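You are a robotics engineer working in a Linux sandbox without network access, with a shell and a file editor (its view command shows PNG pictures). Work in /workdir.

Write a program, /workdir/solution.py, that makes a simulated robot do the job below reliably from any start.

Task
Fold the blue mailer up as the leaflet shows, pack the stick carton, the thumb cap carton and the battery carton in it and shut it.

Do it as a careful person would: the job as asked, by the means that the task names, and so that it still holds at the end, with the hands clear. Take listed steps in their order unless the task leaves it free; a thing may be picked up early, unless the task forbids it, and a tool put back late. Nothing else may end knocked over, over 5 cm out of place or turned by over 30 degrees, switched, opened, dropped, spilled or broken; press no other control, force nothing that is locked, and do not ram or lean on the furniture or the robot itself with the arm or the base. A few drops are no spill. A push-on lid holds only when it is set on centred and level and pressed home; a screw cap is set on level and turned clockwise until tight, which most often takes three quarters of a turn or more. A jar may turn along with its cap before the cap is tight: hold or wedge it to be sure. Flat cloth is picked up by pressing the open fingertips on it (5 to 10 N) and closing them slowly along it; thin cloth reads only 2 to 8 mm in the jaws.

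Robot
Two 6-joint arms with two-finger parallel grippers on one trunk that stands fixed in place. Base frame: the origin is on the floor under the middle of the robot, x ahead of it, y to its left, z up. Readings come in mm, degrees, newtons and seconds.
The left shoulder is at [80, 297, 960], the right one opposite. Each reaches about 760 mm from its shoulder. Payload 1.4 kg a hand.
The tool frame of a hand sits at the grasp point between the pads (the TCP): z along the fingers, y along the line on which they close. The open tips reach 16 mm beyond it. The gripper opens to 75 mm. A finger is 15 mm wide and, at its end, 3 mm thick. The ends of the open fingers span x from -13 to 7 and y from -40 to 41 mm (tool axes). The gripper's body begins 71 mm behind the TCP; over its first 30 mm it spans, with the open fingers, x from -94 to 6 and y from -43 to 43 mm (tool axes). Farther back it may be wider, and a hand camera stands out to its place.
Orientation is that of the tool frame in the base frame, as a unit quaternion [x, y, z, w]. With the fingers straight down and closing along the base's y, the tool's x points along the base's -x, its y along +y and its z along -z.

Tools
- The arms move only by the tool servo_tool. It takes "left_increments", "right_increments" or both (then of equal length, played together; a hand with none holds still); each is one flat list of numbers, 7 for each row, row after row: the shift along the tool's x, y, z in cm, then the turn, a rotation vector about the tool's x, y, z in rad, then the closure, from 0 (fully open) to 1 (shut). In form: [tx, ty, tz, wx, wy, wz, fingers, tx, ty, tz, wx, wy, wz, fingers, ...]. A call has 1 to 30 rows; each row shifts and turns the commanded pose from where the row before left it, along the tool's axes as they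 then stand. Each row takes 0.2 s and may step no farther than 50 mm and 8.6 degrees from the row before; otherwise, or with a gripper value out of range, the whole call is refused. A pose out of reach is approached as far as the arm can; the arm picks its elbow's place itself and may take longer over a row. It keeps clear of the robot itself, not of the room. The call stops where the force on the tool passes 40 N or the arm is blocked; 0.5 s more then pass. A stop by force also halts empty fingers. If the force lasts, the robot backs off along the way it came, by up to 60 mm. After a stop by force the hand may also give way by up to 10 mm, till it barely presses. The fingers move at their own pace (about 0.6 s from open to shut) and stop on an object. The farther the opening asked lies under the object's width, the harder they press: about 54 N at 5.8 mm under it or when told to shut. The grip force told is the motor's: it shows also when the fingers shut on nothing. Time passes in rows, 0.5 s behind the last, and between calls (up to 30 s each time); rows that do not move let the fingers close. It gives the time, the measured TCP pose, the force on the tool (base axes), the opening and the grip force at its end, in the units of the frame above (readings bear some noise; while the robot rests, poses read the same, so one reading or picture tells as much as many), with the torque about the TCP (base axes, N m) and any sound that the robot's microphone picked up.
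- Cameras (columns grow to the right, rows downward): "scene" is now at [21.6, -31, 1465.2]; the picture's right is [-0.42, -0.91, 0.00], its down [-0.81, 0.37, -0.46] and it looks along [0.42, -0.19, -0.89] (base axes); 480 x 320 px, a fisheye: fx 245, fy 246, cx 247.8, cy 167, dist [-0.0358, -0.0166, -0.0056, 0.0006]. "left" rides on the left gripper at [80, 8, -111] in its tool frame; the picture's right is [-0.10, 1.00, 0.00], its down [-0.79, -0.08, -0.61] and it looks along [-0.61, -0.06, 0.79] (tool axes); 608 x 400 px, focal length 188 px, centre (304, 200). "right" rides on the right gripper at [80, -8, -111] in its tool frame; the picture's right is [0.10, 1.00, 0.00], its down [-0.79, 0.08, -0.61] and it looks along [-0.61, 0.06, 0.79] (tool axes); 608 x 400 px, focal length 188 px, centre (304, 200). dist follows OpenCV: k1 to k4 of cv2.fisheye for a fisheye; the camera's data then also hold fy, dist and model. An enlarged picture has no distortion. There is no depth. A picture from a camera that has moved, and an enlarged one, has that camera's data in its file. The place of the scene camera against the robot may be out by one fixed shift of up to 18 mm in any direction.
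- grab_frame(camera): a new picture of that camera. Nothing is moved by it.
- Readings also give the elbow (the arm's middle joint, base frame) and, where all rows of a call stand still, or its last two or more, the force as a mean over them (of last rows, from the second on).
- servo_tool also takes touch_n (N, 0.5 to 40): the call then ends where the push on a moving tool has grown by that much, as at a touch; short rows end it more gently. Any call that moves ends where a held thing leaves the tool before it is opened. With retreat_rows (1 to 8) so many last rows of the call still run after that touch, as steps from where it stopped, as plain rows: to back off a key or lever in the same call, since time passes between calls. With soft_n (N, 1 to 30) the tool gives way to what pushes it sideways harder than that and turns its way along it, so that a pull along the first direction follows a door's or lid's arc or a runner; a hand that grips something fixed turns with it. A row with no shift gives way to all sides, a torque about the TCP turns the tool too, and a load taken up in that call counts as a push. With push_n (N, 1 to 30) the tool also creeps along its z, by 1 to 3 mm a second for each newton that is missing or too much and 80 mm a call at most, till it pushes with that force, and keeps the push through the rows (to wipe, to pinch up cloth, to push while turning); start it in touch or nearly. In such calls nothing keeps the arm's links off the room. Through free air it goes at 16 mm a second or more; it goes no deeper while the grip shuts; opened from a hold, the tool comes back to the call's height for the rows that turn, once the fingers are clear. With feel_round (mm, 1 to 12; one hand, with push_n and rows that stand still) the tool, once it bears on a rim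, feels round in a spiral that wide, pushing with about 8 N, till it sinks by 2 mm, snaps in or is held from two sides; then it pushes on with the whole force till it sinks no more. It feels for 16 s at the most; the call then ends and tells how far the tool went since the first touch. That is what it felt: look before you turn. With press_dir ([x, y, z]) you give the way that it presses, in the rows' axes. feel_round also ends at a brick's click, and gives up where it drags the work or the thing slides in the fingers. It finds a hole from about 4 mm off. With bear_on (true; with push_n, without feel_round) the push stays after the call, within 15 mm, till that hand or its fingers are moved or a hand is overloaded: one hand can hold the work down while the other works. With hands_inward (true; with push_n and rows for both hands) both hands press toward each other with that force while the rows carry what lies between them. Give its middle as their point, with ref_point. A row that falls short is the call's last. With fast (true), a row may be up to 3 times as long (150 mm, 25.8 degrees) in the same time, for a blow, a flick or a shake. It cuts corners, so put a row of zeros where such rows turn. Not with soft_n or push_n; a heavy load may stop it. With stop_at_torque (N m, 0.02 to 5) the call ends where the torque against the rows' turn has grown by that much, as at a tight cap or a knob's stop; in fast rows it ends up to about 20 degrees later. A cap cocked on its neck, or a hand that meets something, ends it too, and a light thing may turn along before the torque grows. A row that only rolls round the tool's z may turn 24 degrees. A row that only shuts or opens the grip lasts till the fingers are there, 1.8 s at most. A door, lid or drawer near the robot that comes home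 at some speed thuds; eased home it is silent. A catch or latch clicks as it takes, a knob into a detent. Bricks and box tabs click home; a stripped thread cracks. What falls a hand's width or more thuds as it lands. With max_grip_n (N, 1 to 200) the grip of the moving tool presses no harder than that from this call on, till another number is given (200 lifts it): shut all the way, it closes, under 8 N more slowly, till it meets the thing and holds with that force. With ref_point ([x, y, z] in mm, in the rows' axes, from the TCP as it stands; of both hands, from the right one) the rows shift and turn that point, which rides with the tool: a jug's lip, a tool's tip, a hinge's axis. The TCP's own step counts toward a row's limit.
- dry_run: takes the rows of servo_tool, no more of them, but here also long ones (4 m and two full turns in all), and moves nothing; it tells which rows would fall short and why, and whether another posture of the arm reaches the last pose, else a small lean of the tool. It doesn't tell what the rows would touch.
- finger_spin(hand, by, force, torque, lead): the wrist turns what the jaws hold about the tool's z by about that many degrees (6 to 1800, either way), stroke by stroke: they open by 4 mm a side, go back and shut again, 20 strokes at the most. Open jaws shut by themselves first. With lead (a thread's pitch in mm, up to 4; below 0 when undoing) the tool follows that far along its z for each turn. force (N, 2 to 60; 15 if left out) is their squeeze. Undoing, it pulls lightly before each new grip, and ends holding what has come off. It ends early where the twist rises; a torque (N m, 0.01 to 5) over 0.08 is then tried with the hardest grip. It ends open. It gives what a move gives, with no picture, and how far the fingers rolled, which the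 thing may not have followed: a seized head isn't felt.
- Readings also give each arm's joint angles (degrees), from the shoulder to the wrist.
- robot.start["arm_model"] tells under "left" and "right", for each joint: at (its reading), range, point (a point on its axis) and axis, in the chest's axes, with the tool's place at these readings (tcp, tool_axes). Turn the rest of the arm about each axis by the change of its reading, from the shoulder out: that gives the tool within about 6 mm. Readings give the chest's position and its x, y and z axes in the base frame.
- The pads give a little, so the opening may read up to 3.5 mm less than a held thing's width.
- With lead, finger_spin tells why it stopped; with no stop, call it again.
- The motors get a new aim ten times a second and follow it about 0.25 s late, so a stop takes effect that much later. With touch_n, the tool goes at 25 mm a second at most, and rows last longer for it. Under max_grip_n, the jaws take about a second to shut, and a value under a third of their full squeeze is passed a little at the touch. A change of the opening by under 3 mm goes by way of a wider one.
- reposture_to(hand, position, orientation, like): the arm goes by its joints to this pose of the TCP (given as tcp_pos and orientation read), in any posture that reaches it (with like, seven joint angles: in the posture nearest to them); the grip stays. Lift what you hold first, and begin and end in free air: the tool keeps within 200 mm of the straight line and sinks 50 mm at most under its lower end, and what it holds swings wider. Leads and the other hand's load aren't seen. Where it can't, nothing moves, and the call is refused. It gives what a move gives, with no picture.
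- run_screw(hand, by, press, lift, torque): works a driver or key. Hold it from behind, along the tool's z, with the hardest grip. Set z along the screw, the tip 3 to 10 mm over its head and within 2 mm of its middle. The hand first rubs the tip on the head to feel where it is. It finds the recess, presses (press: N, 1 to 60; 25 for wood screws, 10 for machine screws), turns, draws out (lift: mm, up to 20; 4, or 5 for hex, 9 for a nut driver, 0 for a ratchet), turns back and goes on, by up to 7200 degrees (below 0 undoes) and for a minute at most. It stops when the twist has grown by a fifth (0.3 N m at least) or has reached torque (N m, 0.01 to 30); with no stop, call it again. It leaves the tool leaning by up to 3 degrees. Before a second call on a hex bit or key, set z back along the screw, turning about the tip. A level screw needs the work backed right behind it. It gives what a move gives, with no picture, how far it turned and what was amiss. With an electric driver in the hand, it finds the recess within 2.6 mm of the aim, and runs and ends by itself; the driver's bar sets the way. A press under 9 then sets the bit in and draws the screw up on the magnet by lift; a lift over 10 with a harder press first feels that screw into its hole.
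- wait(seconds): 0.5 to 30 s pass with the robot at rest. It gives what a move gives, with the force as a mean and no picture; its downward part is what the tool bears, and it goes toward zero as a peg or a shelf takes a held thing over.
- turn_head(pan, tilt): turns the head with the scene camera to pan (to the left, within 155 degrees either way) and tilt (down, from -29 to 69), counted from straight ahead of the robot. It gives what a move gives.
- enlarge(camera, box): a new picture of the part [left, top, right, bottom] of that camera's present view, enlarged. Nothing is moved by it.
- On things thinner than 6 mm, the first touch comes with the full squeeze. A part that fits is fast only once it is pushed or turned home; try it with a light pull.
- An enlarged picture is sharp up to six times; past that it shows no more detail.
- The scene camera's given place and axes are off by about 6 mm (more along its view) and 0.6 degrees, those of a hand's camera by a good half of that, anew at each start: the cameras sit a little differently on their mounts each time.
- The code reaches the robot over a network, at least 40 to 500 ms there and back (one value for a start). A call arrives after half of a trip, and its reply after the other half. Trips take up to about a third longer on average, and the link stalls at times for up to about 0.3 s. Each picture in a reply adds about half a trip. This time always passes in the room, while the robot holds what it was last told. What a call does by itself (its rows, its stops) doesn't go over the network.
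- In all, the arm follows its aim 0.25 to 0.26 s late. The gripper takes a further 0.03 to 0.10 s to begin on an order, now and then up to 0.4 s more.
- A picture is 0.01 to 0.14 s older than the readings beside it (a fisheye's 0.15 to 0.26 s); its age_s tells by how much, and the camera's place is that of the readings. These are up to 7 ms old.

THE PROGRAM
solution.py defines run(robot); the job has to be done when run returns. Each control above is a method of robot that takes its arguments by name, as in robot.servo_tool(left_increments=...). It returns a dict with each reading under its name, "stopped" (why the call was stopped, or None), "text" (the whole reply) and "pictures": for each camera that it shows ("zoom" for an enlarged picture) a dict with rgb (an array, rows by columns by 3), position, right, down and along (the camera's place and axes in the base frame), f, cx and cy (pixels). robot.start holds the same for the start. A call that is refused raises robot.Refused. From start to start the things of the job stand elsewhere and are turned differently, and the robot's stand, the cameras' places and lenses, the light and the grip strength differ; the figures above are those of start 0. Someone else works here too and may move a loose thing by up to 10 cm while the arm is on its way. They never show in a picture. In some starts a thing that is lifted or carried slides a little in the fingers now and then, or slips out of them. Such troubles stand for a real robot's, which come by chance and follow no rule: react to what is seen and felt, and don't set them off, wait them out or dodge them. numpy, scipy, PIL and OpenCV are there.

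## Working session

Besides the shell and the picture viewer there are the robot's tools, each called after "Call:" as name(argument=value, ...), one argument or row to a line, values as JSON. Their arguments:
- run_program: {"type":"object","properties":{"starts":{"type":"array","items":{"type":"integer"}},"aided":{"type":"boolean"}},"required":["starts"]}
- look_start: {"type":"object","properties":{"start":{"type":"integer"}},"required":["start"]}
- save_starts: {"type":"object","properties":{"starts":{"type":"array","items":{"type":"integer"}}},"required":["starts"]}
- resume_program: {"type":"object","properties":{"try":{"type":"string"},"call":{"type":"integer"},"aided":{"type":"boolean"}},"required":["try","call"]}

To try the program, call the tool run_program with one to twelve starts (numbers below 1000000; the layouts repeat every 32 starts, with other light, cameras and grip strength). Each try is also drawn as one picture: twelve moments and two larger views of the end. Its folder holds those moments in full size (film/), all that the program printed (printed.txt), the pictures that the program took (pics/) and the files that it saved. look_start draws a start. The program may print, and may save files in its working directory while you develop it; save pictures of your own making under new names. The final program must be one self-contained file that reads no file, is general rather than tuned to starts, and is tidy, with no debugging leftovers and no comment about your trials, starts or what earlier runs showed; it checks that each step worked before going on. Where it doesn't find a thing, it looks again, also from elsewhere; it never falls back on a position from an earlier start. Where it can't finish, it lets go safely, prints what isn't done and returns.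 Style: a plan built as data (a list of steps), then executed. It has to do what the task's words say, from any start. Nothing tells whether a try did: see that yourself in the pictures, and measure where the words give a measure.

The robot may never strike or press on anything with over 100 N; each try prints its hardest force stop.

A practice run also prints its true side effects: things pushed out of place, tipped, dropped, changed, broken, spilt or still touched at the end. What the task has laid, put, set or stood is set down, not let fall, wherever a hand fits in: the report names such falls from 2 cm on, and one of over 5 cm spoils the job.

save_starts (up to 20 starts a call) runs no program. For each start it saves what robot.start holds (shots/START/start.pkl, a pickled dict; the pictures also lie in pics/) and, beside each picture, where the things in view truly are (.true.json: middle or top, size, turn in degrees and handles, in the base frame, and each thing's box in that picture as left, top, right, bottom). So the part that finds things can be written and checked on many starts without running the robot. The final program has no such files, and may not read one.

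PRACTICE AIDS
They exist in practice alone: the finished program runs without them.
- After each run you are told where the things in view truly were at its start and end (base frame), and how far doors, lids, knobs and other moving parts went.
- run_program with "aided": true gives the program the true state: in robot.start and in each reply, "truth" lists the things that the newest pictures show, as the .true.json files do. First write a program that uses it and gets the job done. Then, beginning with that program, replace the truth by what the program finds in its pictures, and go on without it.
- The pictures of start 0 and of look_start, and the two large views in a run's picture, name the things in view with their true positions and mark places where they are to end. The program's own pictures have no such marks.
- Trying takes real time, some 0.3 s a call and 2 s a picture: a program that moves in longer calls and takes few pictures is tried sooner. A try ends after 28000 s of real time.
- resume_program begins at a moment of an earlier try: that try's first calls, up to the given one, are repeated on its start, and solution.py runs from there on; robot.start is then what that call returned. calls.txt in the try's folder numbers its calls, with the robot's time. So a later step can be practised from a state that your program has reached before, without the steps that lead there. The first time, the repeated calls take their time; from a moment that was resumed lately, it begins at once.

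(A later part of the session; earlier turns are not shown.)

Call:
run_program(
  starts=[184,185,186,187,188,189,190,191,192,193,194,195],
  aided=false,
)

```text
start 184: the program ran to its end; ended at 1047 s after 340 calls; force stops 2, the hardest at 40 N; side effects: none; picture: runs/115_start184/film.png
truly, at the start (base frame, mm): blue mailer middle [421.0, 73.0, 741.0], turned -86.0 degrees; stick carton middle [550.0, -221.0, 748.0], turned 175.0 degrees; blue mailer inside top [425.0, 73.0, 743.0], turned -86.0 degrees; thumb cap carton middle [675.0, -197.0, 748.0], turned -25.0 degrees; battery carton middle [584.0, -152.0, 748.0], turned -33.0 degrees; blue mailer front wall middle [334.0, 66.0, 741.0], turned to -0.0 degrees (shut 90.0, open 0.0); blue mailer left front ear middle [328.0, 174.0, 741.0], turned to -0.0 degrees (shut 90.0, open 0.0); blue mailer right front ear middle [344.0, -41.0, 741.0], turned to -0.0 degrees (shut 90.0, open 0.0); blue mailer right inner wall middle [436.0, -127.0, 741.0], turned to -0.0 degrees (shut 90.0, open 0.0); blue mailer left outer wall middle [412.0, 196.0, 741.0], turned to -0.0 degrees (shut 90.0, open 0.0); blue mailer right wall top middle [433.0, -90.0, 741.0], turned to -0.0 degrees (shut 90.0, open 0.0); blue mailer right outer wall middle [430.0, -51.0, 741.0], turned to -0.0 degrees (shut 90.0, open 0.0); blue mailer left wall top middle [409.0, 235.0, 741.0], turned to -0.0 degrees (shut 90.0, open 0.0); blue mailer back wall middle [508.0, 79.0, 741.0], turned to -0.0 degrees (shut 90.0, open 0.0); blue mailer left back ear middle [498.0, 187.0, 741.0], turned to 0.0 degrees (shut 90.0, open 0.0); blue mailer left inner wall middle [406.0, 273.0, 741.0], turned to -0.0 degrees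 (shut 90.0, open 0.0)
truly, at the end (base frame, mm): blue mailer middle [403.0, 13.0, 741.0], turned -89.0 degrees; blue mailer inside top [407.0, 13.0, 743.0], turned -89.0 degrees; battery carton middle [399.0, -15.0, 751.0], turned 2.0 degrees; yellow lead middle [451.0, 424.0, 743.0]; black lead middle [451.0, 518.0, 743.0]; yellow plug middle [523.0, 401.0, 746.0], turned -90.0 degrees; yellow plug middle [523.0, 447.0, 746.0], turned -90.0 degrees; black plug middle [520.0, 495.0, 746.0], turned -90.0 degrees; blue mailer left wall top middle [401.0, 98.0, 812.0], turned to 93.0 degrees (shut 90.0, open 0.0); black plug middle [520.0, 541.0, 746.0], turned -90.0 degrees; blue mailer left front ear middle [373.0, 97.0, 776.0], turned to 89.7 degrees (shut 90.0, open 0.0); blue mailer left outer wall middle [401.0, 101.0, 777.0], turned to 89.6 degrees (shut 90.0, open 0.0); blue mailer right wall top middle [405.0, -72.0, 813.0], turned to 86.3 degrees (shut 90.0, open 0.0); blue mailer left inner wall middle [402.0, 94.0, 778.0], turned to 86.4 degrees (shut 90.0, open 0.0); blue mailer right front ear middle [377.0, -73.0, 776.0], turned to 89.5 degrees (shut 90.0, open 0.0); red plug middle [523.0, 589.0, 746.0], turned -90.0 degrees
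truly, parts that move: blue mailer front wall turns from 90 (shut) to 0 (open) degrees: -0 at the start, -48.4 to 150.7 on the way, 90 at the end; blue mailer left front ear turns from 90 (shut) to 0 (open) degrees: -0 at the start, -36.3 to 164.6 on the way, 89.7 at the end; blue mailer right front ear turns from 90 (shut) to 0 (open) degrees: -0 at the start, -36.3 to 167.7 on the way, 89.5 at the end; blue mailer right inner wall turns from 90 (shut) to 0 (open) degrees: -0 at the start, -1.5 to 109.9 on the way, 93.1 at the end; blue mailer left outer wall turns from 90 (shut) to 0 (open) degrees: -0 at the start, -3 to 90.4 on the way, 89.6 at the end; blue mailer right wall top turns from 90 (shut) to 0 (open) degrees: -0 at the start, -1.5 to 99.1 on the way, 86.3 at the end; blue mailer right outer wall turns from 90 (shut) to 0 (open) degrees: -0 at the start, -2.9 to 90.3 on the way, 89.6 at the end; blue mailer left wall top turns from 90 (shut) to 0 (open) degrees: -0 at the start, -0 to 93.1 on the way, 93 at the end
The mailer is folded, packed and shut.

start 185: the program ran to its end; ended at 991 s after 373 calls; force stops 0; side effects: none; picture: runs/115_start185/film.png
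truly, at the start (base frame, mm): blue mailer middle [384.0, 150.0, 741.0], turned -86.0 degrees; stick carton middle [513.0, -55.0, 748.0], turned -1.0 degrees; blue mailer inside top [388.0, 150.0, 743.0], turned -86.0 degrees; thumb cap carton middle [320.0, -68.0, 748.0], turned -86.0 degrees; battery carton middle [527.0, -133.0, 748.0], turned -160.0 degrees; blue mailer right inner wall middle [398.0, -50.0, 741.0], turned to -0.0 degrees (shut 90.0, open 0.0); blue mailer front wall middle [297.0, 144.0, 741.0], turned to -0.0 degrees (shut 90.0, open 0.0); blue mailer right wall top middle [396.0, -12.0, 741.0], turned to -0.0 degrees (shut 90.0, open 0.0); blue mailer left front ear middle [290.0, 251.0, 741.0], turned to -0.0 degrees (shut 90.0, open 0.0); blue mailer right front ear middle [306.0, 36.0, 741.0], turned to -0.0 degrees (shut 90.0, open 0.0); blue mailer right outer wall middle [393.0, 26.0, 741.0], turned to -0.0 degrees (shut 90.0, open 0.0); blue mailer left outer wall middle [375.0, 274.0, 741.0], turned to -0.0 degrees (shut 90.0, open 0.0); blue mailer left wall top middle [372.0, 313.0, 741.0], turned to -0.0 degrees (shut 90.0, open 0.0); blue mailer back wall middle [471.0, 157.0, 741.0], turned to -0.0 degrees (shut 90.0, open 0.0); blue mailer left back ear middle [461.0, 264.0, 741.0], turned to 0.0 degrees (shut 90.0, open 0.0); blue mailer left inner wall middle [369.0, 350.0, 741.0], turned to -0.0 degrees (shut 90.0, open 0.0)
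truly, at the end (base frame, mm): blue mailer middle [405.0, 22.0, 741.0], turned -90.0 degrees; blue mailer inside top [409.0, 22.0, 743.0], turned -90.0 degrees; battery carton middle [401.0, -6.0, 751.0], turned 180.0 degrees; yellow lead middle [401.0, 474.0, 743.0]; yellow plug middle [473.0, 451.0, 746.0], turned -90.0 degrees; black lead middle [401.0, 568.0, 743.0]; yellow plug middle [473.0, 497.0, 746.0], turned -90.0 degrees; black plug middle [470.0, 545.0, 746.0], turned -90.0 degrees; black plug middle [470.0, 591.0, 746.0], turned -90.0 degrees; blue mailer left wall top middle [404.0, 107.0, 813.0], turned to 90.1 degrees (shut 90.0, open 0.0); red plug middle [473.0, 639.0, 746.0], turned -90.0 degrees; blue mailer left front ear middle [375.0, 107.0, 776.0], turned to 89.5 degrees (shut 90.0, open 0.0); blue mailer left outer wall middle [404.0, 111.0, 777.0], turned to 89.6 degrees (shut 90.0, open 0.0); blue mailer right wall top middle [405.0, -63.0, 813.0], turned to 81.8 degrees (shut 90.0, open 0.0); blue mailer left inner wall middle [404.0, 104.0, 778.0], turned to 89.3 degrees (shut 90.0, open 0.0); blue mailer left lid wing middle [407.0, 97.0, 784.0], turned to 94.9 degrees (shut 90.0, open 0.0)
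truly, parts that move: blue mailer right inner wall turns from 90 (shut) to 0 (open) degrees: -0 at the start, -1.5 to 110.1 on the way, 97.5 at the end; blue mailer front wall turns from 90 (shut) to 0 (open) degrees: -0 at the start, -52.9 to 142.8 on the way, 89.6 at the end; blue mailer right wall top turns from 90 (shut) to 0 (open) degrees: -0 at the start, -1.5 to 95.3 on the way, 81.8 at the end; blue mailer left front ear turns from 90 (shut) to 0 (open) degrees: -0 at the start, -13.1 to 163 on the way, 89.5 at the end; blue mailer right front ear turns from 90 (shut) to 0 (open) degrees: -0 at the start, -13.1 to 168.7 on the way, 89.5 at the end; blue mailer right outer wall turns from 90 (shut) to 0 (open) degrees: -0 at the start, -2.9 to 90.3 on the way, 89.7 at the end; blue mailer left outer wall turns from 90 (shut) to 0 (open) degrees: -0 at the start, -3.3 to 90.5 on the way, 89.6 at the end; blue mailer left wall top turns from 90 (shut) to 0 (open) degrees: -0 at the start, -0 to 94.9 on the way, 90.1 at the end
The mailer is folded, packed and shut.

start 186: the program ran to its end; ended at 1080 s after 363 calls; force stops 0; side effects: none; picture: runs/115_start186/film.png
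truly, at the start (base frame, mm): blue mailer middle [402.0, 146.0, 741.0], turned -60.0 degrees; stick carton middle [298.0, -127.0, 748.0], turned 61.0 degrees; blue mailer inside top [405.0, 148.0, 743.0], turned -60.0 degrees; thumb cap carton middle [564.0, -124.0, 748.0], turned -138.0 degrees; battery carton middle [399.0, -92.0, 748.0], turned 59.0 degrees; blue mailer front wall middle [326.0, 103.0, 741.0], turned to 0.0 degrees (shut 90.0, open 0.0); blue mailer left front ear middle [274.0, 198.0, 741.0], turned to -0.0 degrees (shut 90.0, open 0.0); blue mailer left outer wall middle [341.0, 254.0, 741.0], turned to -0.0 degrees (shut 90.0, open 0.0); blue mailer right front ear middle [380.0, 10.0, 741.0], turned to -0.0 degrees (shut 90.0, open 0.0); blue mailer left wall top middle [321.0, 288.0, 741.0], turned to -0.0 degrees (shut 90.0, open 0.0); blue mailer back wall middle [478.0, 189.0, 741.0], turned to -0.0 degrees (shut 90.0, open 0.0); blue mailer right outer wall middle [463.0, 38.0, 741.0], turned to -0.0 degrees (shut 90.0, open 0.0); blue mailer left inner wall middle [303.0, 321.0, 741.0], turned to -0.0 degrees (shut 90.0, open 0.0); blue mailer left back ear middle [423.0, 282.0, 741.0], turned to 0.0 degrees (shut 90.0, open 0.0); blue mailer right inner wall middle [501.0, -29.0, 741.0], turned to -0.0 degrees (shut 90.0, open 0.0); blue mailer right wall top middle [482.0, 4.0, 741.0], turned to -0.0 degrees (shut 90.0, open 0.0)
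truly, at the end (base frame, mm): blue mailer middle [403.0, 19.0, 741.0], turned -89.0 degrees; blue mailer inside top [407.0, 19.0, 743.0], turned -89.0 degrees; thumb cap carton middle [401.0, -9.0, 751.0], turned -179.0 degrees; yellow lead middle [351.0, 474.0, 743.0]; yellow plug middle [423.0, 451.0, 746.0], turned -90.0 degrees; yellow plug middle [423.0, 497.0, 746.0], turned -90.0 degrees; black lead middle [351.0, 568.0, 743.0]; black plug middle [420.0, 545.0, 746.0], turned -90.0 degrees; black plug middle [420.0, 591.0, 746.0], turned -90.0 degrees; red plug middle [423.0, 639.0, 746.0], turned -90.0 degrees; blue mailer left wall top middle [401.0, 104.0, 812.0], turned to 90.9 degrees (shut 90.0, open 0.0); blue mailer left front ear middle [373.0, 104.0, 775.0], turned to 90.0 degrees (shut 90.0, open 0.0); blue mailer left outer wall middle [401.0, 108.0, 777.0], turned to 89.6 degrees (shut 90.0, open 0.0); blue mailer left inner wall middle [401.0, 101.0, 778.0], turned to 88.5 degrees (shut 90.0, open 0.0); blue mailer left lid wing middle [405.0, 94.0, 784.0], turned to 95.1 degrees (shut 90.0, open 0.0); blue mailer right wall top middle [404.0, -66.0, 813.0], turned to 82.8 degrees (shut 90.0, open 0.0)
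truly, parts that move: blue mailer front wall turns from 90 (shut) to 0 (open) degrees: 0 at the start, -48.5 to 154.5 on the way, 90.4 at the end; blue mailer left front ear turns from 90 (shut) to 0 (open) degrees: -0 at the start, -50 to 167.1 on the way, 90 at the end; blue mailer left outer wall turns from 90 (shut) to 0 (open) degrees: -0 at the start, -3.3 to 90.5 on the way, 89.6 at the end; blue mailer right front ear turns from 90 (shut) to 0 (open) degrees: -0 at the start, -50 to 165.4 on the way, 89.5 at the end; blue mailer left wall top turns from 90 (shut) to 0 (open) degrees: -0 at the start, -0 to 92.3 on the way, 90.9 at the end; blue mailer back wall turns from 90 (shut) to 0 (open) degrees: -0 at the start, -0.1 to 138.8 on the way, 90 at the end; blue mailer right outer wall turns from 90 (shut) to 0 (open) degrees: -0 at the start, -2.9 to 90.3 on the way, 89.7 at the end; blue mailer left inner wall turns from 90 (shut) to 0 (open) degrees: -0 at the start, -0 to 110 on the way, 88.5 at the end
The mailer is folded, packed and shut.

start 187: the program ran to its end; ended at 1095 s after 425 calls; force stops 1, the hardest at 40 N; side effects: none; picture: runs/115_start187/film.png
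truly, at the start (base frame, mm): blue mailer middle [427.0, 248.0, 741.0], turned -109.0 degrees; stick carton middle [460.0, 25.0, 748.0], turned -155.0 degrees; blue mailer inside top [431.0, 247.0, 743.0], turned -109.0 degrees; thumb cap carton middle [567.0, 18.0, 748.0], turned 48.0 degrees; battery carton middle [610.0, -68.0, 748.0], turned -140.0 degrees; blue mailer right inner wall middle [361.0, 58.0, 741.0], turned to -0.0 degrees (shut 90.0, open 0.0); blue mailer right wall top middle [373.0, 94.0, 741.0], turned to -0.0 degrees (shut 90.0, open 0.0); blue mailer front wall middle [345.0, 276.0, 741.0], turned to 0.0 degrees (shut 90.0, open 0.0); blue mailer right outer wall middle [386.0, 131.0, 741.0], turned to -0.0 degrees (shut 90.0, open 0.0); blue mailer right front ear middle [311.0, 174.0, 741.0], turned to -0.0 degrees (shut 90.0, open 0.0); blue mailer left front ear middle [382.0, 378.0, 741.0], turned to -0.0 degrees (shut 90.0, open 0.0); blue mailer right back ear middle [472.0, 118.0, 741.0], turned to 0.0 degrees (shut 90.0, open 0.0); blue mailer left outer wall middle [468.0, 365.0, 741.0], turned to -0.0 degrees (shut 90.0, open 0.0); blue mailer right lid wing middle [555.0, 94.0, 741.0], turned to 0.0 degrees (shut 90.0, open 0.0); blue mailer back wall middle [509.0, 219.0, 741.0], turned to -0.0 degrees (shut 90.0, open 0.0); blue mailer left wall top middle [481.0, 402.0, 741.0], turned to -0.0 degrees (shut 90.0, open 0.0)
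truly, at the end (base frame, mm): blue mailer middle [399.0, 11.0, 741.0], turned -91.0 degrees; stick carton middle [395.0, 36.0, 751.0], turned 180.0 degrees; blue mailer inside top [403.0, 11.0, 743.0], turned -91.0 degrees; thumb cap carton middle [409.0, 10.0, 768.0], turned -1.0 degrees; battery carton middle [409.0, -19.0, 751.0], turned 179.0 degrees; yellow lead middle [402.0, 574.0, 743.0]; yellow plug middle [473.0, 551.0, 746.0], turned -90.0 degrees; yellow plug middle [473.0, 597.0, 746.0], turned -90.0 degrees; black lead middle [401.0, 668.0, 743.0]; blue mailer left wall top middle [400.0, 96.0, 813.0], turned to 86.0 degrees (shut 90.0, open 0.0); blue mailer left front ear middle [371.0, 97.0, 776.0], turned to 89.6 degrees (shut 90.0, open 0.0); black plug middle [470.0, 645.0, 746.0], turned -90.0 degrees; blue mailer right wall top middle [397.0, -74.0, 813.0], turned to 82.0 degrees (shut 90.0, open 0.0); blue mailer left outer wall middle [400.0, 100.0, 777.0], turned to 89.6 degrees (shut 90.0, open 0.0); blue mailer left inner wall middle [400.0, 93.0, 778.0], turned to 93.4 degrees (shut 90.0, open 0.0); blue mailer left lid wing middle [402.0, 85.0, 784.0], turned to 96.3 degrees (shut 90.0, open 0.0)
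truly, parts that move: blue mailer right inner wall turns from 90 (shut) to 0 (open) degrees: -0 at the start, -1.5 to 109.9 on the way, 97.4 at the end; blue mailer right wall top turns from 90 (shut) to 0 (open) degrees: -0 at the start, -1.5 to 94.4 on the way, 82 at the end; blue mailer front wall turns from 90 (shut) to 0 (open) degrees: 0 at the start, -51 to 148 on the way, 89.5 at the end; blue mailer right outer wall turns from 90 (shut) to 0 (open) degrees: -0 at the start, -2.9 to 90.3 on the way, 89.7 at the end; blue mailer right front ear turns from 90 (shut) to 0 (open) degrees: -0 at the start, -27.5 to 162.8 on the way, 89.5 at the end; blue mailer left front ear turns from 90 (shut) to 0 (open) degrees: -0 at the start, -27.5 to 160.7 on the way, 89.6 at the end; blue mailer right back ear turns from 90 (shut) to 0 (open) degrees: 0 at the start, 0 to 146.5 on the way, 89.5 at the end; blue mailer left outer wall turns from 90 (shut) to 0 (open) degrees: -0 at the start, -2.9 to 90.4 on the way, 89.6 at the end
The mailer is folded, packed and shut.

start 188: the program ran to its end; ended at 1065 s after 394 calls; force stops 0; side effects: none; picture: runs/115_start188/film.png
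truly, at the start (base frame, mm): blue mailer middle [379.0, -10.0, 741.0], turned -117.0 degrees; stick carton middle [379.0, -297.0, 748.0], turned -154.0 degrees; blue mailer inside top [382.0, -12.0, 743.0], turned -117.0 degrees; thumb cap carton middle [402.0, -218.0, 748.0], turned 8.0 degrees; battery carton middle [288.0, -263.0, 748.0], turned 9.0 degrees; blue mailer front wall middle [302.0, 30.0, 741.0], turned to 0.0 degrees (shut 90.0, open 0.0); blue mailer right front ear middle [254.0, -67.0, 741.0], turned to -0.0 degrees (shut 90.0, open 0.0); blue mailer right inner wall middle [287.0, -189.0, 741.0], turned to -0.0 degrees (shut 90.0, open 0.0); blue mailer right wall top middle [305.0, -155.0, 741.0], turned to -0.0 degrees (shut 90.0, open 0.0); blue mailer right outer wall middle [322.0, -120.0, 741.0], turned to -0.0 degrees (shut 90.0, open 0.0); blue mailer right back ear middle [406.0, -145.0, 741.0], turned to 0.0 degrees (shut 90.0, open 0.0); blue mailer left front ear middle [352.0, 125.0, 741.0], turned to -0.0 degrees (shut 90.0, open 0.0); blue mailer right lid wing middle [485.0, -180.0, 741.0], turned to 0.0 degrees (shut 90.0, open 0.0); blue mailer back wall middle [456.0, -50.0, 741.0], turned to -0.0 degrees (shut 90.0, open 0.0); blue mailer left outer wall middle [435.0, 100.0, 741.0], turned to -0.0 degrees (shut 90.0, open 0.0); blue mailer left wall top middle [453.0, 135.0, 741.0], turned to -0.0 degrees (shut 90.0, open 0.0)
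truly, at the end (base frame, mm): blue mailer middle [400.0, 16.0, 741.0], turned -92.0 degrees; blue mailer inside top [404.0, 16.0, 743.0], turned -92.0 degrees; yellow lead middle [351.0, 374.0, 743.0]; black lead middle [351.0, 468.0, 743.0]; yellow plug middle [423.0, 397.0, 746.0], turned -90.0 degrees; yellow plug middle [423.0, 351.0, 746.0], turned -90.0 degrees; black plug middle [420.0, 445.0, 746.0], turned -90.0 degrees; black plug middle [420.0, 491.0, 746.0], turned -90.0 degrees; red plug middle [423.0, 539.0, 746.0], turned -90.0 degrees; blue mailer left wall top middle [403.0, 102.0, 812.0], turned to 93.9 degrees (shut 90.0, open 0.0); blue mailer left front ear middle [374.0, 102.0, 776.0], turned to 90.0 degrees (shut 90.0, open 0.0); blue mailer left outer wall middle [403.0, 105.0, 777.0], turned to 89.6 degrees (shut 90.0, open 0.0); blue mailer left inner wall middle [403.0, 98.0, 777.0], turned to 85.5 degrees (shut 90.0, open 0.0); blue mailer left lid wing middle [405.0, 90.0, 784.0], turned to 96.2 degrees (shut 90.0, open 0.0); blue mailer left back ear middle [431.0, 101.0, 775.0], turned to 89.5 degrees (shut 90.0, open 0.0); blue mailer right wall top middle [398.0, -69.0, 813.0], turned to 82.3 degrees (shut 90.0, open 0.0)
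truly, parts that move: blue mailer front wall turns from 90 (shut) to 0 (open) degrees: 0 at the start, -48.5 to 156.7 on the way, 89.5 at the end; blue mailer right front ear turns from 90 (shut) to 0 (open) degrees: -0 at the start, -57.3 to 165.9 on the way, 89.5 at the end; blue mailer right inner wall turns from 90 (shut) to 0 (open) degrees: -0 at the start, -1.5 to 110.2 on the way, 97.1 at the end; blue mailer right wall top turns from 90 (shut) to 0 (open) degrees: -0 at the start, -1.4 to 95.1 on the way, 82.3 at the end; blue mailer right outer wall turns from 90 (shut) to 0 (open) degrees: -0 at the start, -2.9 to 90.4 on the way, 89.7 at the end; blue mailer right back ear turns from 90 (shut) to 0 (open) degrees: 0 at the start, 0 to 144.3 on the way, 89.5 at the end; blue mailer left front ear turns from 90 (shut) to 0 (open) degrees: -0 at the start, -57.3 to 163.8 on the way, 90 at the end; blue mailer right lid wing turns from 90 (shut) to 0 (open) degrees: 0 at the start, 0 to 161 on the way, 94.2 at the end
The mailer is folded, packed and shut.

start 189: the program ran to its end; ended at 1055 s after 401 calls; force stops 0; side effects: none; picture: runs/115_start189/film.png
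truly, at the start (base frame, mm): blue mailer middle [348.0, 96.0, 741.0], turned -78.0 degrees; stick carton middle [420.0, -203.0, 748.0], turned -44.0 degrees; blue mailer inside top [352.0, 97.0, 743.0], turned -78.0 degrees; thumb cap carton middle [547.0, -184.0, 748.0], turned 98.0 degrees; battery carton middle [276.0, -207.0, 748.0], turned -92.0 degrees; blue mailer front wall middle [263.0, 78.0, 741.0], turned to 0.0 degrees (shut 90.0, open 0.0); blue mailer right front ear middle [287.0, -27.0, 741.0], turned to -0.0 degrees (shut 90.0, open 0.0); blue mailer right inner wall middle [390.0, -100.0, 741.0], turned to -0.0 degrees (shut 90.0, open 0.0); blue mailer right outer wall middle [374.0, -25.0, 741.0], turned to -0.0 degrees (shut 90.0, open 0.0); blue mailer left front ear middle [242.0, 183.0, 741.0], turned to -0.0 degrees (shut 90.0, open 0.0); blue mailer right wall top middle [382.0, -63.0, 741.0], turned to -0.0 degrees (shut 90.0, open 0.0); blue mailer left outer wall middle [322.0, 217.0, 741.0], turned to -0.0 degrees (shut 90.0, open 0.0); blue mailer back wall middle [433.0, 114.0, 741.0], turned to -0.0 degrees (shut 90.0, open 0.0); blue mailer right back ear middle [454.0, 9.0, 741.0], turned to 0.0 degrees (shut 90.0, open 0.0); blue mailer left wall top middle [314.0, 255.0, 741.0], turned to -0.0 degrees (shut 90.0, open 0.0); blue mailer left back ear middle [409.0, 219.0, 741.0], turned to 0.0 degrees (shut 90.0, open 0.0)
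truly, at the end (base frame, mm): blue mailer middle [407.0, 22.0, 741.0], turned -88.0 degrees; stick carton middle [400.0, 20.0, 767.0], turned 2.0 degrees; blue mailer inside top [411.0, 22.0, 743.0], turned -88.0 degrees; yellow lead middle [301.0, 424.0, 743.0]; yellow plug middle [373.0, 401.0, 746.0], turned -90.0 degrees; yellow plug middle [373.0, 447.0, 746.0], turned -90.0 degrees; black lead middle [301.0, 518.0, 743.0]; black plug middle [370.0, 495.0, 746.0], turned -90.0 degrees; black plug middle [370.0, 541.0, 746.0], turned -90.0 degrees; red plug middle [373.0, 589.0, 746.0], turned -90.0 degrees; blue mailer left wall top middle [404.0, 107.0, 812.0], turned to 93.6 degrees (shut 90.0, open 0.0); blue mailer left front ear middle [375.0, 106.0, 776.0], turned to 89.5 degrees (shut 90.0, open 0.0); blue mailer left outer wall middle [404.0, 110.0, 777.0], turned to 89.6 degrees (shut 90.0, open 0.0); blue mailer left inner wall middle [404.0, 103.0, 777.0], turned to 85.8 degrees (shut 90.0, open 0.0); blue mailer left lid wing middle [407.0, 96.0, 784.0], turned to 95.9 degrees (shut 90.0, open 0.0); blue mailer right wall top middle [411.0, -64.0, 813.0], turned to 82.8 degrees (shut 90.0, open 0.0)
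truly, parts that move: blue mailer front wall turns from 90 (shut) to 0 (open) degrees: 0 at the start, -51.4 to 158.4 on the way, 89.9 at the end; blue mailer right front ear turns from 90 (shut) to 0 (open) degrees: -0 at the start, -62.9 to 162.8 on the way, 89.5 at the end; blue mailer right inner wall turns from 90 (shut) to 0 (open) degrees: -0 at the start, -1.5 to 110 on the way, 96.5 at the end; blue mailer right outer wall turns from 90 (shut) to 0 (open) degrees: -0 at the start, -2.9 to 90.3 on the way, 89.7 at the end; blue mailer left front ear turns from 90 (shut) to 0 (open) degrees: -0 at the start, -62.9 to 164.4 on the way, 89.5 at the end; blue mailer right wall top turns from 90 (shut) to 0 (open) degrees: -0 at the start, -1.5 to 99.1 on the way, 82.8 at the end; blue mailer left outer wall turns from 90 (shut) to 0 (open) degrees: -0 at the start, -2.9 to 90.4 on the way, 89.6 at the end; blue mailer back wall turns from 90 (shut) to 0 (open) degrees: -0 at the start, -0.1 to 139.5 on the way, 90.4 at the end
The mailer is folded, packed and shut.

start 190: the program ran to its end; ended at 1142 s after 380 calls; force stops 0; side effects: none; picture: runs/115_start190/film.png
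truly, at the start (base frame, mm): blue mailer middle [437.0, 244.0, 741.0], turned -99.0 degrees; stick carton middle [326.0, -33.0, 748.0], turned -120.0 degrees; blue mailer inside top [441.0, 244.0, 743.0], turned -99.0 degrees; thumb cap carton middle [558.0, -14.0, 748.0], turned -172.0 degrees; battery carton middle [427.0, -78.0, 748.0], turned 103.0 degrees; blue mailer front wall middle [351.0, 258.0, 741.0], turned to 0.0 degrees (shut 90.0, open 0.0); blue mailer right front ear middle [335.0, 152.0, 741.0], turned to -0.0 degrees (shut 90.0, open 0.0); blue mailer left front ear middle [370.0, 364.0, 741.0], turned to -0.0 degrees (shut 90.0, open 0.0); blue mailer right outer wall middle [417.0, 122.0, 741.0], turned to -0.0 degrees (shut 90.0, open 0.0); blue mailer left outer wall middle [457.0, 367.0, 741.0], turned to -0.0 degrees (shut 90.0, open 0.0); blue mailer right wall top middle [411.0, 83.0, 741.0], turned to -0.0 degrees (shut 90.0, open 0.0); blue mailer back wall middle [523.0, 230.0, 741.0], turned to -0.0 degrees (shut 90.0, open 0.0); blue mailer left wall top middle [463.0, 405.0, 741.0], turned to -0.0 degrees (shut 90.0, open 0.0); blue mailer right inner wall middle [405.0, 46.0, 741.0], turned to -0.0 degrees (shut 90.0, open 0.0); blue mailer right back ear middle [504.0, 124.0, 741.0], turned to 0.0 degrees (shut 90.0, open 0.0); blue mailer left back ear middle [538.0, 337.0, 741.0], turned to 0.0 degrees (shut 90.0, open 0.0)
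truly, at the end (base frame, mm): blue mailer middle [405.0, 18.0, 741.0], turned -89.0 degrees; stick carton middle [399.0, 42.0, 751.0], turned -179.0 degrees; blue mailer inside top [409.0, 18.0, 743.0], turned -89.0 degrees; thumb cap carton middle [417.0, 17.0, 768.0], turned -179.0 degrees; battery carton middle [401.0, -11.0, 751.0], turned 1.0 degrees; yellow lead middle [402.0, 574.0, 743.0]; yellow plug middle [473.0, 551.0, 746.0], turned -90.0 degrees; yellow plug middle [473.0, 597.0, 746.0], turned -90.0 degrees; black lead middle [401.0, 668.0, 743.0]; blue mailer left wall top middle [403.0, 103.0, 813.0], turned to 90.2 degrees (shut 90.0, open 0.0); blue mailer left front ear middle [375.0, 102.0, 775.0], turned to 90.0 degrees (shut 90.0, open 0.0); black plug middle [470.0, 645.0, 746.0], turned -90.0 degrees; blue mailer right wall top middle [408.0, -67.0, 813.0], turned to 82.2 degrees (shut 90.0, open 0.0); blue mailer left outer wall middle [403.0, 106.0, 777.0], turned to 89.6 degrees (shut 90.0, open 0.0); blue mailer left inner wall middle [404.0, 99.0, 778.0], turned to 89.3 degrees (shut 90.0, open 0.0); blue mailer right front ear middle [379.0, -68.0, 775.0], turned to 89.5 degrees (shut 90.0, open 0.0)
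truly, parts that move: blue mailer front wall turns from 90 (shut) to 0 (open) degrees: 0 at the start, -49.3 to 151 on the way, 90.9 at the end; blue mailer right front ear turns from 90 (shut) to 0 (open) degrees: -0 at the start, -37.2 to 156.8 on the way, 89.5 at the end; blue mailer left front ear turns from 90 (shut) to 0 (open) degrees: -0 at the start, -37.2 to 161.1 on the way, 90 at the end; blue mailer right outer wall turns from 90 (shut) to 0 (open) degrees: -0 at the start, -2.8 to 90.3 on the way, 89.7 at the end; blue mailer left outer wall turns from 90 (shut) to 0 (open) degrees: -0 at the start, -2.9 to 90.4 on the way, 89.6 at the end; blue mailer right wall top turns from 90 (shut) to 0 (open) degrees: -0 at the start, -1.5 to 99.2 on the way, 82.2 at the end; blue mailer back wall turns from 90 (shut) to 0 (open) degrees: -0 at the start, -0.1 to 139 on the way, 89.3 at the end; blue mailer left wall top turns from 90 (shut) to 0 (open) degrees: -0 at the start, -0 to 91.4 on the way, 90.2 at the end
The mailer is folded, packed and shut.

start 191: the program ran to its end; ended at 1010 s after 379 calls; force stops 0; side effects: none; picture: runs/115_start191/film.png
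truly, at the start (base frame, mm): blue mailer middle [361.0, 218.0, 741.0], turned -118.0 degrees; stick carton middle [321.0, -131.0, 748.0], turned 2.0 degrees; blue mailer inside top [364.0, 216.0, 743.0], turned -118.0 degrees; thumb cap carton middle [407.0, -24.0, 748.0], turned -108.0 degrees; battery carton middle [492.0, -63.0, 748.0], turned 119.0 degrees; blue mailer front wall middle [284.0, 258.0, 741.0], turned to 0.0 degrees (shut 90.0, open 0.0); blue mailer back wall middle [438.0, 177.0, 741.0], turned to -0.0 degrees (shut 90.0, open 0.0); blue mailer right outer wall middle [303.0, 108.0, 741.0], turned to -0.0 degrees (shut 90.0, open 0.0); blue mailer right front ear middle [235.0, 163.0, 741.0], turned to -0.0 degrees (shut 90.0, open 0.0); blue mailer left front ear middle [336.0, 353.0, 741.0], turned to -0.0 degrees (shut 90.0, open 0.0); blue mailer right back ear middle [386.0, 83.0, 741.0], turned to 0.0 degrees (shut 90.0, open 0.0); blue mailer left outer wall middle [419.0, 327.0, 741.0], turned to -0.0 degrees (shut 90.0, open 0.0); blue mailer right wall top middle [284.0, 74.0, 741.0], turned to -0.0 degrees (shut 90.0, open 0.0); blue mailer left back ear middle [487.0, 273.0, 741.0], turned to 0.0 degrees (shut 90.0, open 0.0); blue mailer left wall top middle [437.0, 362.0, 741.0], turned to -0.0 degrees (shut 90.0, open 0.0); blue mailer right inner wall middle [267.0, 40.0, 741.0], turned to -0.0 degrees (shut 90.0, open 0.0)
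truly, at the end (base frame, mm): blue mailer middle [417.0, 23.0, 741.0], turned -86.0 degrees; blue mailer inside top [421.0, 23.0, 743.0], turned -86.0 degrees; thumb cap carton middle [415.0, -7.0, 751.0], turned -175.0 degrees; battery carton middle [411.0, 19.0, 768.0], turned 5.0 degrees; yellow lead middle [301.0, 524.0, 743.0]; yellow plug middle [372.0, 501.0, 746.0], turned -90.0 degrees; yellow plug middle [372.0, 547.0, 746.0], turned -90.0 degrees; black plug middle [370.0, 595.0, 746.0], turned -90.0 degrees; black lead middle [301.0, 618.0, 743.0]; black plug middle [370.0, 641.0, 746.0], turned -90.0 degrees; blue mailer left wall top middle [411.0, 108.0, 813.0], turned to 90.1 degrees (shut 90.0, open 0.0); blue mailer left lid wing middle [407.0, 96.0, 819.0], turned to 97.8 degrees (shut 90.0, open 0.0); blue mailer left front ear middle [383.0, 105.0, 775.0], turned to 90.0 degrees (shut 90.0, open 0.0); blue mailer left outer wall middle [410.0, 111.0, 777.0], turned to 89.6 degrees (shut 90.0, open 0.0); blue mailer left inner wall middle [411.0, 104.0, 778.0], turned to 89.3 degrees (shut 90.0, open 0.0); red plug middle [373.0, 689.0, 746.0], turned -90.0 degrees
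truly, parts that move: blue mailer front wall turns from 90 (shut) to 0 (open) degrees: 0 at the start, -47.8 to 154.3 on the way, 91.1 at the end; blue mailer back wall turns from 90 (shut) to 0 (open) degrees: -0 at the start, -0.1 to 138.7 on the way, 91.1 at the end; blue mailer right outer wall turns from 90 (shut) to 0 (open) degrees: -0 at the start, -2.8 to 90.3 on the way, 89.6 at the end; blue mailer right front ear turns from 90 (shut) to 0 (open) degrees: -0 at the start, -49.4 to 160.5 on the way, 89.5 at the end; blue mailer left front ear turns from 90 (shut) to 0 (open) degrees: -0 at the start, -49.4 to 161.9 on the way, 90 at the end; blue mailer right back ear turns from 90 (shut) to 0 (open) degrees: 0 at the start, 0 to 138.2 on the way, 89.5 at the end; blue mailer left outer wall turns from 90 (shut) to 0 (open) degrees: -0 at the start, -3 to 90.4 on the way, 89.6 at the end; blue mailer right wall top turns from 90 (shut) to 0 (open) degrees: -0 at the start, -1.5 to 98.6 on the way, 85.1 at the end
Could not shut the lid: the tuck flap has stayed outside the front wall.
Not done: shut the lid, take the hands away

start 192: the program ran to its end; ended at 990 s after 357 calls; force stops 0; side effects: none; picture: runs/115_start192/film.png
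truly, at the start (base frame, mm): blue mailer middle [409.0, 176.0, 741.0], turned -119.0 degrees; stick carton middle [423.0, -62.0, 748.0], turned 119.0 degrees; blue mailer inside top [413.0, 174.0, 743.0], turned -119.0 degrees; thumb cap carton middle [695.0, -47.0, 748.0], turned 136.0 degrees; battery carton middle [540.0, -68.0, 748.0], turned -167.0 degrees; blue mailer right front ear middle [282.0, 123.0, 741.0], turned to -0.0 degrees (shut 90.0, open 0.0); blue mailer front wall middle [333.0, 218.0, 741.0], turned to 0.0 degrees (shut 90.0, open 0.0); blue mailer right outer wall middle [349.0, 67.0, 741.0], turned to -0.0 degrees (shut 90.0, open 0.0); blue mailer right wall top middle [331.0, 33.0, 741.0], turned to -0.0 degrees (shut 90.0, open 0.0); blue mailer right inner wall middle [312.0, 0.0, 741.0], turned to -0.0 degrees (shut 90.0, open 0.0); blue mailer left front ear middle [386.0, 312.0, 741.0], turned to -0.0 degrees (shut 90.0, open 0.0); blue mailer right back ear middle [432.0, 40.0, 741.0], turned to 0.0 degrees (shut 90.0, open 0.0); blue mailer back wall middle [486.0, 134.0, 741.0], turned to -0.0 degrees (shut 90.0, open 0.0); blue mailer left outer wall middle [469.0, 285.0, 741.0], turned to -0.0 degrees (shut 90.0, open 0.0); blue mailer left wall top middle [488.0, 319.0, 741.0], turned to -0.0 degrees (shut 90.0, open 0.0); blue mailer left back ear middle [536.0, 229.0, 741.0], turned to 0.0 degrees (shut 90.0, open 0.0)
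truly, at the end (base frame, mm): blue mailer middle [395.0, 1.0, 741.0], turned -90.0 degrees; blue mailer inside top [399.0, 1.0, 743.0], turned -90.0 degrees; thumb cap carton middle [389.0, -3.0, 768.0], turned 180.0 degrees; battery carton middle [388.0, -28.0, 751.0], turned 179.0 degrees; yellow lead middle [401.0, 474.0, 743.0]; yellow plug middle [473.0, 451.0, 746.0], turned -90.0 degrees; black lead middle [401.0, 568.0, 743.0]; yellow plug middle [473.0, 497.0, 746.0], turned -90.0 degrees; black plug middle [470.0, 545.0, 746.0], turned -90.0 degrees; black plug middle [470.0, 591.0, 746.0], turned -90.0 degrees; blue mailer right wall top middle [394.0, -85.0, 813.0], turned to 82.3 degrees (shut 90.0, open 0.0); red plug middle [473.0, 639.0, 746.0], turned -90.0 degrees; blue mailer left wall top middle [395.0, 86.0, 813.0], turned to 88.7 degrees (shut 90.0, open 0.0); blue mailer right front ear middle [365.0, -84.0, 776.0], turned to 89.5 degrees (shut 90.0, open 0.0); blue mailer right outer wall middle [394.0, -88.0, 777.0], turned to 89.7 degrees (shut 90.0, open 0.0); blue mailer left front ear middle [366.0, 86.0, 776.0], turned to 89.5 degrees (shut 90.0, open 0.0)
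truly, parts that move: blue mailer right front ear turns from 90 (shut) to 0 (open) degrees: -0 at the start, -33.1 to 163.6 on the way, 89.5 at the end; blue mailer front wall turns from 90 (shut) to 0 (open) degrees: 0 at the start, -47.9 to 149.9 on the way, 89.2 at the end; blue mailer right outer wall turns from 90 (shut) to 0 (open) degrees: -0 at the start, -2.9 to 90.3 on the way, 89.7 at the end; blue mailer right wall top turns from 90 (shut) to 0 (open) degrees: -0 at the start, -1.5 to 99 on the way, 82.3 at the end; blue mailer right inner wall turns from 90 (shut) to 0 (open) degrees: -0 at the start, -1.5 to 109.6 on the way, 97.1 at the end; blue mailer left front ear turns from 90 (shut) to 0 (open) degrees: -0 at the start, -33.1 to 163.5 on the way, 89.5 at the end; blue mailer right back ear turns from 90 (shut) to 0 (open) degrees: 0 at the start, 0 to 138.9 on the way, 89.5 at the end; blue mailer back wall turns from 90 (shut) to 0 (open) degrees: -0 at the start, -0.1 to 138.9 on the way, 91.1 at the end
The mailer is folded, packed and shut.

start 193: the program ran to its end; ended at 1096 s after 377 calls; force stops 0; side effects: none; picture: runs/115_start193/film.png
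truly, at the start (base frame, mm): blue mailer middle [354.0, 169.0, 741.0], turned -89.0 degrees; stick carton middle [537.0, -88.0, 748.0], turned -109.0 degrees; blue mailer inside top [358.0, 169.0, 743.0], turned -89.0 degrees; thumb cap carton middle [358.0, -127.0, 748.0], turned -134.0 degrees; battery carton middle [449.0, -27.0, 748.0], turned 172.0 degrees; blue mailer back wall middle [441.0, 170.0, 741.0], turned to -0.0 degrees (shut 90.0, open 0.0); blue mailer front wall middle [267.0, 167.0, 741.0], turned to 0.0 degrees (shut 90.0, open 0.0); blue mailer right inner wall middle [357.0, -32.0, 741.0], turned to -0.0 degrees (shut 90.0, open 0.0); blue mailer right outer wall middle [355.0, 45.0, 741.0], turned to -0.0 degrees (shut 90.0, open 0.0); blue mailer right back ear middle [441.0, 62.0, 741.0], turned to 0.0 degrees (shut 90.0, open 0.0); blue mailer right front ear middle [270.0, 60.0, 741.0], turned to -0.0 degrees (shut 90.0, open 0.0); blue mailer left outer wall middle [352.0, 293.0, 741.0], turned to -0.0 degrees (shut 90.0, open 0.0); blue mailer right wall top middle [356.0, 6.0, 741.0], turned to -0.0 degrees (shut 90.0, open 0.0); blue mailer left back ear middle [437.0, 278.0, 741.0], turned to 0.0 degrees (shut 90.0, open 0.0); blue mailer left front ear middle [266.0, 275.0, 741.0], turned to -0.0 degrees (shut 90.0, open 0.0); blue mailer lid middle [526.0, 171.0, 741.0], turned to -0.0 degrees (shut 90.0, open 0.0)
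truly, at the end (base frame, mm): blue mailer middle [410.0, 17.0, 741.0], turned -92.0 degrees; stick carton middle [415.0, 11.0, 767.0], turned 178.0 degrees; blue mailer inside top [414.0, 17.0, 743.0], turned -92.0 degrees; thumb cap carton middle [401.0, 38.0, 751.0], turned 178.0 degrees; battery carton middle [406.0, -13.0, 751.0], turned 178.0 degrees; yellow lead middle [352.0, 524.0, 743.0]; yellow plug middle [423.0, 501.0, 746.0], turned -90.0 degrees; yellow plug middle [423.0, 547.0, 746.0], turned -90.0 degrees; black lead middle [351.0, 618.0, 743.0]; black plug middle [420.0, 595.0, 746.0], turned -90.0 degrees; black plug middle [420.0, 641.0, 746.0], turned -90.0 degrees; blue mailer left wall top middle [413.0, 102.0, 812.0], turned to 94.3 degrees (shut 90.0, open 0.0); blue mailer left front ear middle [383.0, 103.0, 776.0], turned to 89.8 degrees (shut 90.0, open 0.0); red plug middle [423.0, 689.0, 746.0], turned -90.0 degrees; blue mailer right wall top middle [406.0, -68.0, 813.0], turned to 86.6 degrees (shut 90.0, open 0.0); blue mailer left outer wall middle [413.0, 105.0, 777.0], turned to 89.6 degrees (shut 90.0, open 0.0)
truly, parts that move: blue mailer back wall turns from 90 (shut) to 0 (open) degrees: -0 at the start, -0.1 to 139.3 on the way, 91.1 at the end; blue mailer front wall turns from 90 (shut) to 0 (open) degrees: 0 at the start, -50 to 148.8 on the way, 88.1 at the end; blue mailer right inner wall turns from 90 (shut) to 0 (open) degrees: -0 at the start, -1.5 to 109.6 on the way, 92.8 at the end; blue mailer right outer wall turns from 90 (shut) to 0 (open) degrees: -0 at the start, -2.8 to 90.3 on the way, 89.6 at the end; blue mailer right back ear turns from 90 (shut) to 0 (open) degrees: 0 at the start, 0 to 142 on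 the way, 89.5 at the end; blue mailer right front ear turns from 90 (shut) to 0 (open) degrees: -0 at the start, -28.5 to 162.3 on the way, 89.4 at the end; blue mailer left outer wall turns from 90 (shut) to 0 (open) degrees: -0 at the start, -2.9 to 90.4 on the way, 89.6 at the end; blue mailer right wall top turns from 90 (shut) to 0 (open) degrees: -0 at the start, -1.5 to 98.5 on the way, 86.6 at the end
The mailer is folded, packed and shut.

start 194: the program ran to its end; ended at 957 s after 334 calls; force stops 0; side effects: none; picture: runs/115_start194/film.png
truly, at the start (base frame, mm): blue mailer middle [444.0, 132.0, 741.0], turned -72.0 degrees; stick carton middle [403.0, -184.0, 748.0], turned -81.0 degrees; blue mailer inside top [447.0, 133.0, 743.0], turned -72.0 degrees; thumb cap carton middle [689.0, -179.0, 748.0], turned -20.0 degrees; battery carton middle [508.0, -178.0, 748.0], turned -49.0 degrees; blue mailer front wall middle [361.0, 106.0, 741.0], turned to -0.0 degrees (shut 90.0, open 0.0); blue mailer left front ear middle [330.0, 209.0, 741.0], turned to -0.0 degrees (shut 90.0, open 0.0); blue mailer left outer wall middle [406.0, 250.0, 741.0], turned to -0.0 degrees (shut 90.0, open 0.0); blue mailer right front ear middle [394.0, 3.0, 741.0], turned to -0.0 degrees (shut 90.0, open 0.0); blue mailer left wall top middle [395.0, 287.0, 741.0], turned to -0.0 degrees (shut 90.0, open 0.0); blue mailer left inner wall middle [383.0, 323.0, 741.0], turned to -0.0 degrees (shut 90.0, open 0.0); blue mailer right outer wall middle [481.0, 14.0, 741.0], turned to -0.0 degrees (shut 90.0, open 0.0); blue mailer back wall middle [527.0, 158.0, 741.0], turned to -0.0 degrees (shut 90.0, open 0.0); blue mailer left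 back ear middle [493.0, 260.0, 741.0], turned to 0.0 degrees (shut 90.0, open 0.0); blue mailer right inner wall middle [504.0, -60.0, 741.0], turned to -0.0 degrees (shut 90.0, open 0.0); blue mailer right wall top middle [493.0, -23.0, 741.0], turned to -0.0 degrees (shut 90.0, open 0.0)
truly, at the end (base frame, mm): blue mailer middle [407.0, 14.0, 741.0], turned -90.0 degrees; blue mailer inside top [411.0, 14.0, 743.0], turned -90.0 degrees; thumb cap carton middle [413.0, 13.0, 768.0], turned -1.0 degrees; yellow lead middle [451.0, 424.0, 743.0]; black lead middle [451.0, 518.0, 743.0]; yellow plug middle [523.0, 401.0, 746.0], turned -90.0 degrees; yellow plug middle [523.0, 447.0, 746.0], turned -90.0 degrees; black plug middle [520.0, 495.0, 746.0], turned -90.0 degrees; blue mailer left wall top middle [408.0, 100.0, 813.0], turned to 87.2 degrees (shut 90.0, open 0.0); blue mailer left front ear middle [378.0, 100.0, 776.0], turned to 89.9 degrees (shut 90.0, open 0.0); black plug middle [520.0, 541.0, 746.0], turned -90.0 degrees; blue mailer left outer wall middle [408.0, 103.0, 777.0], turned to 89.6 degrees (shut 90.0, open 0.0); blue mailer left inner wall middle [408.0, 96.0, 778.0], turned to 92.2 degrees (shut 90.0, open 0.0); blue mailer left lid wing middle [410.0, 88.0, 784.0], turned to 96.7 degrees (shut 90.0, open 0.0); blue mailer left back ear middle [436.0, 99.0, 775.0], turned to 89.5 degrees (shut 90.0, open 0.0); red plug middle [523.0, 589.0, 746.0], turned -90.0 degrees
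truly, parts that move: blue mailer front wall turns from 90 (shut) to 0 (open) degrees: -0 at the start, -46.9 to 153 on the way, 88.4 at the end; blue mailer left front ear turns from 90 (shut) to 0 (open) degrees: -0 at the start, -44.7 to 163.8 on the way, 89.9 at the end; blue mailer left outer wall turns from 90 (shut) to 0 (open) degrees: -0 at the start, -3.2 to 90.4 on the way, 89.6 at the end; blue mailer right front ear turns from 90 (shut) to 0 (open) degrees: -0 at the start, -44.7 to 164.8 on the way, 89.5 at the end; blue mailer left wall top turns from 90 (shut) to 0 (open) degrees: -0 at the start, -0 to 89.2 on the way, 87.2 at the end; blue mailer left inner wall turns from 90 (shut) to 0 (open) degrees: -0 at the start, -0 to 109.7 on the way, 92.2 at the end; blue mailer right outer wall turns from 90 (shut) to 0 (open) degrees: -0 at the start, -2.9 to 90.3 on the way, 89.6 at the end; blue mailer back wall turns from 90 (shut) to 0 (open) degrees: -0 at the start, -0.6 to 138.6 on the way, 91.1 at the end
The mailer is folded, packed and shut.

start 195: the program ran to its end; ended at 164 s after 81 calls; force stops 0; side effects: battery carton was let fall 2 cm into its place; picture: runs/115_start195/film.png
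truly, at the start (base frame, mm): blue mailer middle [429.0, 134.0, 741.0], turned -85.0 degrees; stick carton middle [584.0, -113.0, 748.0], turned 144.0 degrees; blue mailer inside top [433.0, 134.0, 743.0], turned -85.0 degrees; thumb cap carton middle [436.0, -159.0, 748.0], turned -103.0 degrees; battery carton middle [299.0, -177.0, 748.0], turned -157.0 degrees; blue mailer front wall middle [343.0, 126.0, 741.0], turned to 0.0 degrees (shut 90.0, open 0.0); blue mailer left front ear middle [334.0, 233.0, 741.0], turned to -0.0 degrees (shut 90.0, open 0.0); blue mailer left outer wall middle [418.0, 257.0, 741.0], turned to -0.0 degrees (shut 90.0, open 0.0); blue mailer left wall top middle [414.0, 296.0, 741.0], turned to -0.0 degrees (shut 90.0, open 0.0); blue mailer right front ear middle [354.0, 19.0, 741.0], turned to -0.0 degrees (shut 90.0, open 0.0); blue mailer back wall middle [516.0, 142.0, 741.0], turned to -0.0 degrees (shut 90.0, open 0.0); blue mailer left back ear middle [504.0, 249.0, 741.0], turned to 0.0 degrees (shut 90.0, open 0.0); blue mailer left inner wall middle [411.0, 334.0, 741.0], turned to -0.0 degrees (shut 90.0, open 0.0); blue mailer right outer wall middle [440.0, 11.0, 741.0], turned to -0.0 degrees (shut 90.0, open 0.0); blue mailer right inner wall middle [447.0, -66.0, 741.0], turned to -0.0 degrees (shut 90.0, open 0.0); blue mailer right wall top middle [444.0, -28.0, 741.0], turned to -0.0 degrees (shut 90.0, open 0.0)
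truly, at the end (base frame, mm): blue mailer middle [429.0, 134.0, 741.0], turned -85.0 degrees; stick carton middle [584.0, -113.0, 748.0], turned 144.0 degrees; blue mailer inside top [433.0, 134.0, 743.0], turned -85.0 degrees; thumb cap carton middle [436.0, -160.0, 748.0], turned -102.0 degrees; battery carton middle [449.0, -173.0, 764.0], turned -168.0 degrees; yellow lead middle [351.0, 474.0, 743.0]; blue mailer left inner wall middle [411.0, 334.0, 741.0], turned to -0.0 degrees (shut 90.0, open 0.0); blue mailer left wall top middle [414.0, 296.0, 741.0], turned to -0.0 degrees (shut 90.0, open 0.0); blue mailer left front ear middle [334.0, 233.0, 741.0], turned to -0.0 degrees (shut 90.0, open 0.0); black lead middle [351.0, 568.0, 743.0]; blue mailer left outer wall middle [418.0, 257.0, 741.0], turned to -0.0 degrees (shut 90.0, open 0.0); blue mailer left back ear middle [504.0, 249.0, 741.0], turned to 0.0 degrees (shut 90.0, open 0.0); blue mailer front wall middle [343.0, 126.0, 741.0], turned to 0.0 degrees (shut 90.0, open 0.0); blue mailer left lid wing middle [591.0, 252.0, 741.0], turned to 0.0 degrees (shut 90.0, open 0.0); blue mailer back wall middle [516.0, 142.0, 741.0], turned to -0.0 degrees (shut 90.0, open 0.0); blue mailer right inner wall middle [447.0, -66.0, 741.0], turned to -0.0 degrees (shut 90.0, open 0.0)
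truly, parts that move: blue mailer front wall turns from 90 (shut) to 0 (open) degrees: 0 at the start, 0 to 0 on the way, 0 at the end; blue mailer left front ear turns from 90 (shut) to 0 (open) degrees: -0 at the start, -0 to -0 on the way, -0 at the end; blue mailer left outer wall turns from 90 (shut) to 0 (open) degrees: -0 at the start, -0 to -0 on the way, -0 at the end; blue mailer left wall top turns from 90 (shut) to 0 (open) degrees: -0 at the start, -0 to -0 on the way, -0 at the end; blue mailer right front ear turns from 90 (shut) to 0 (open) degrees: -0 at the start, -0 to -0 on the way, -0 at the end; blue mailer back wall turns from 90 (shut) to 0 (open) degrees: -0 at the start, -0 to -0 on the way, -0 at the end; blue mailer left back ear turns from 90 (shut) to 0 (open) degrees: 0 at the start, 0 to 0 on the way, 0 at the end; blue mailer left inner wall turns from 90 (shut) to 0 (open) degrees: -0 at the start, -0 to -0 on the way, -0 at the end
Could not clear the cartons away: the thumb cap carton is not where it was.
Not done: clear the cartons away, lay the blank square, calibrate the hands at the work, lift the front wall's edge, raise the front wall, fold the back wall up, fold the front wall up, fold the right back ear in, fold the right front ear in, fold the left back ear in, fold the left front ear in, loosen the left side flap, set the back wall upright, roll the left wall over, loosen the right side flap, roll the right wall over, open the box wide, stand the box for packing, pack the first carton, pack the second carton, pack the third carton, fold the tuck flap, fold the right wing, fold the left wing, tip the lid forward, shut the lid, take the hands away
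```

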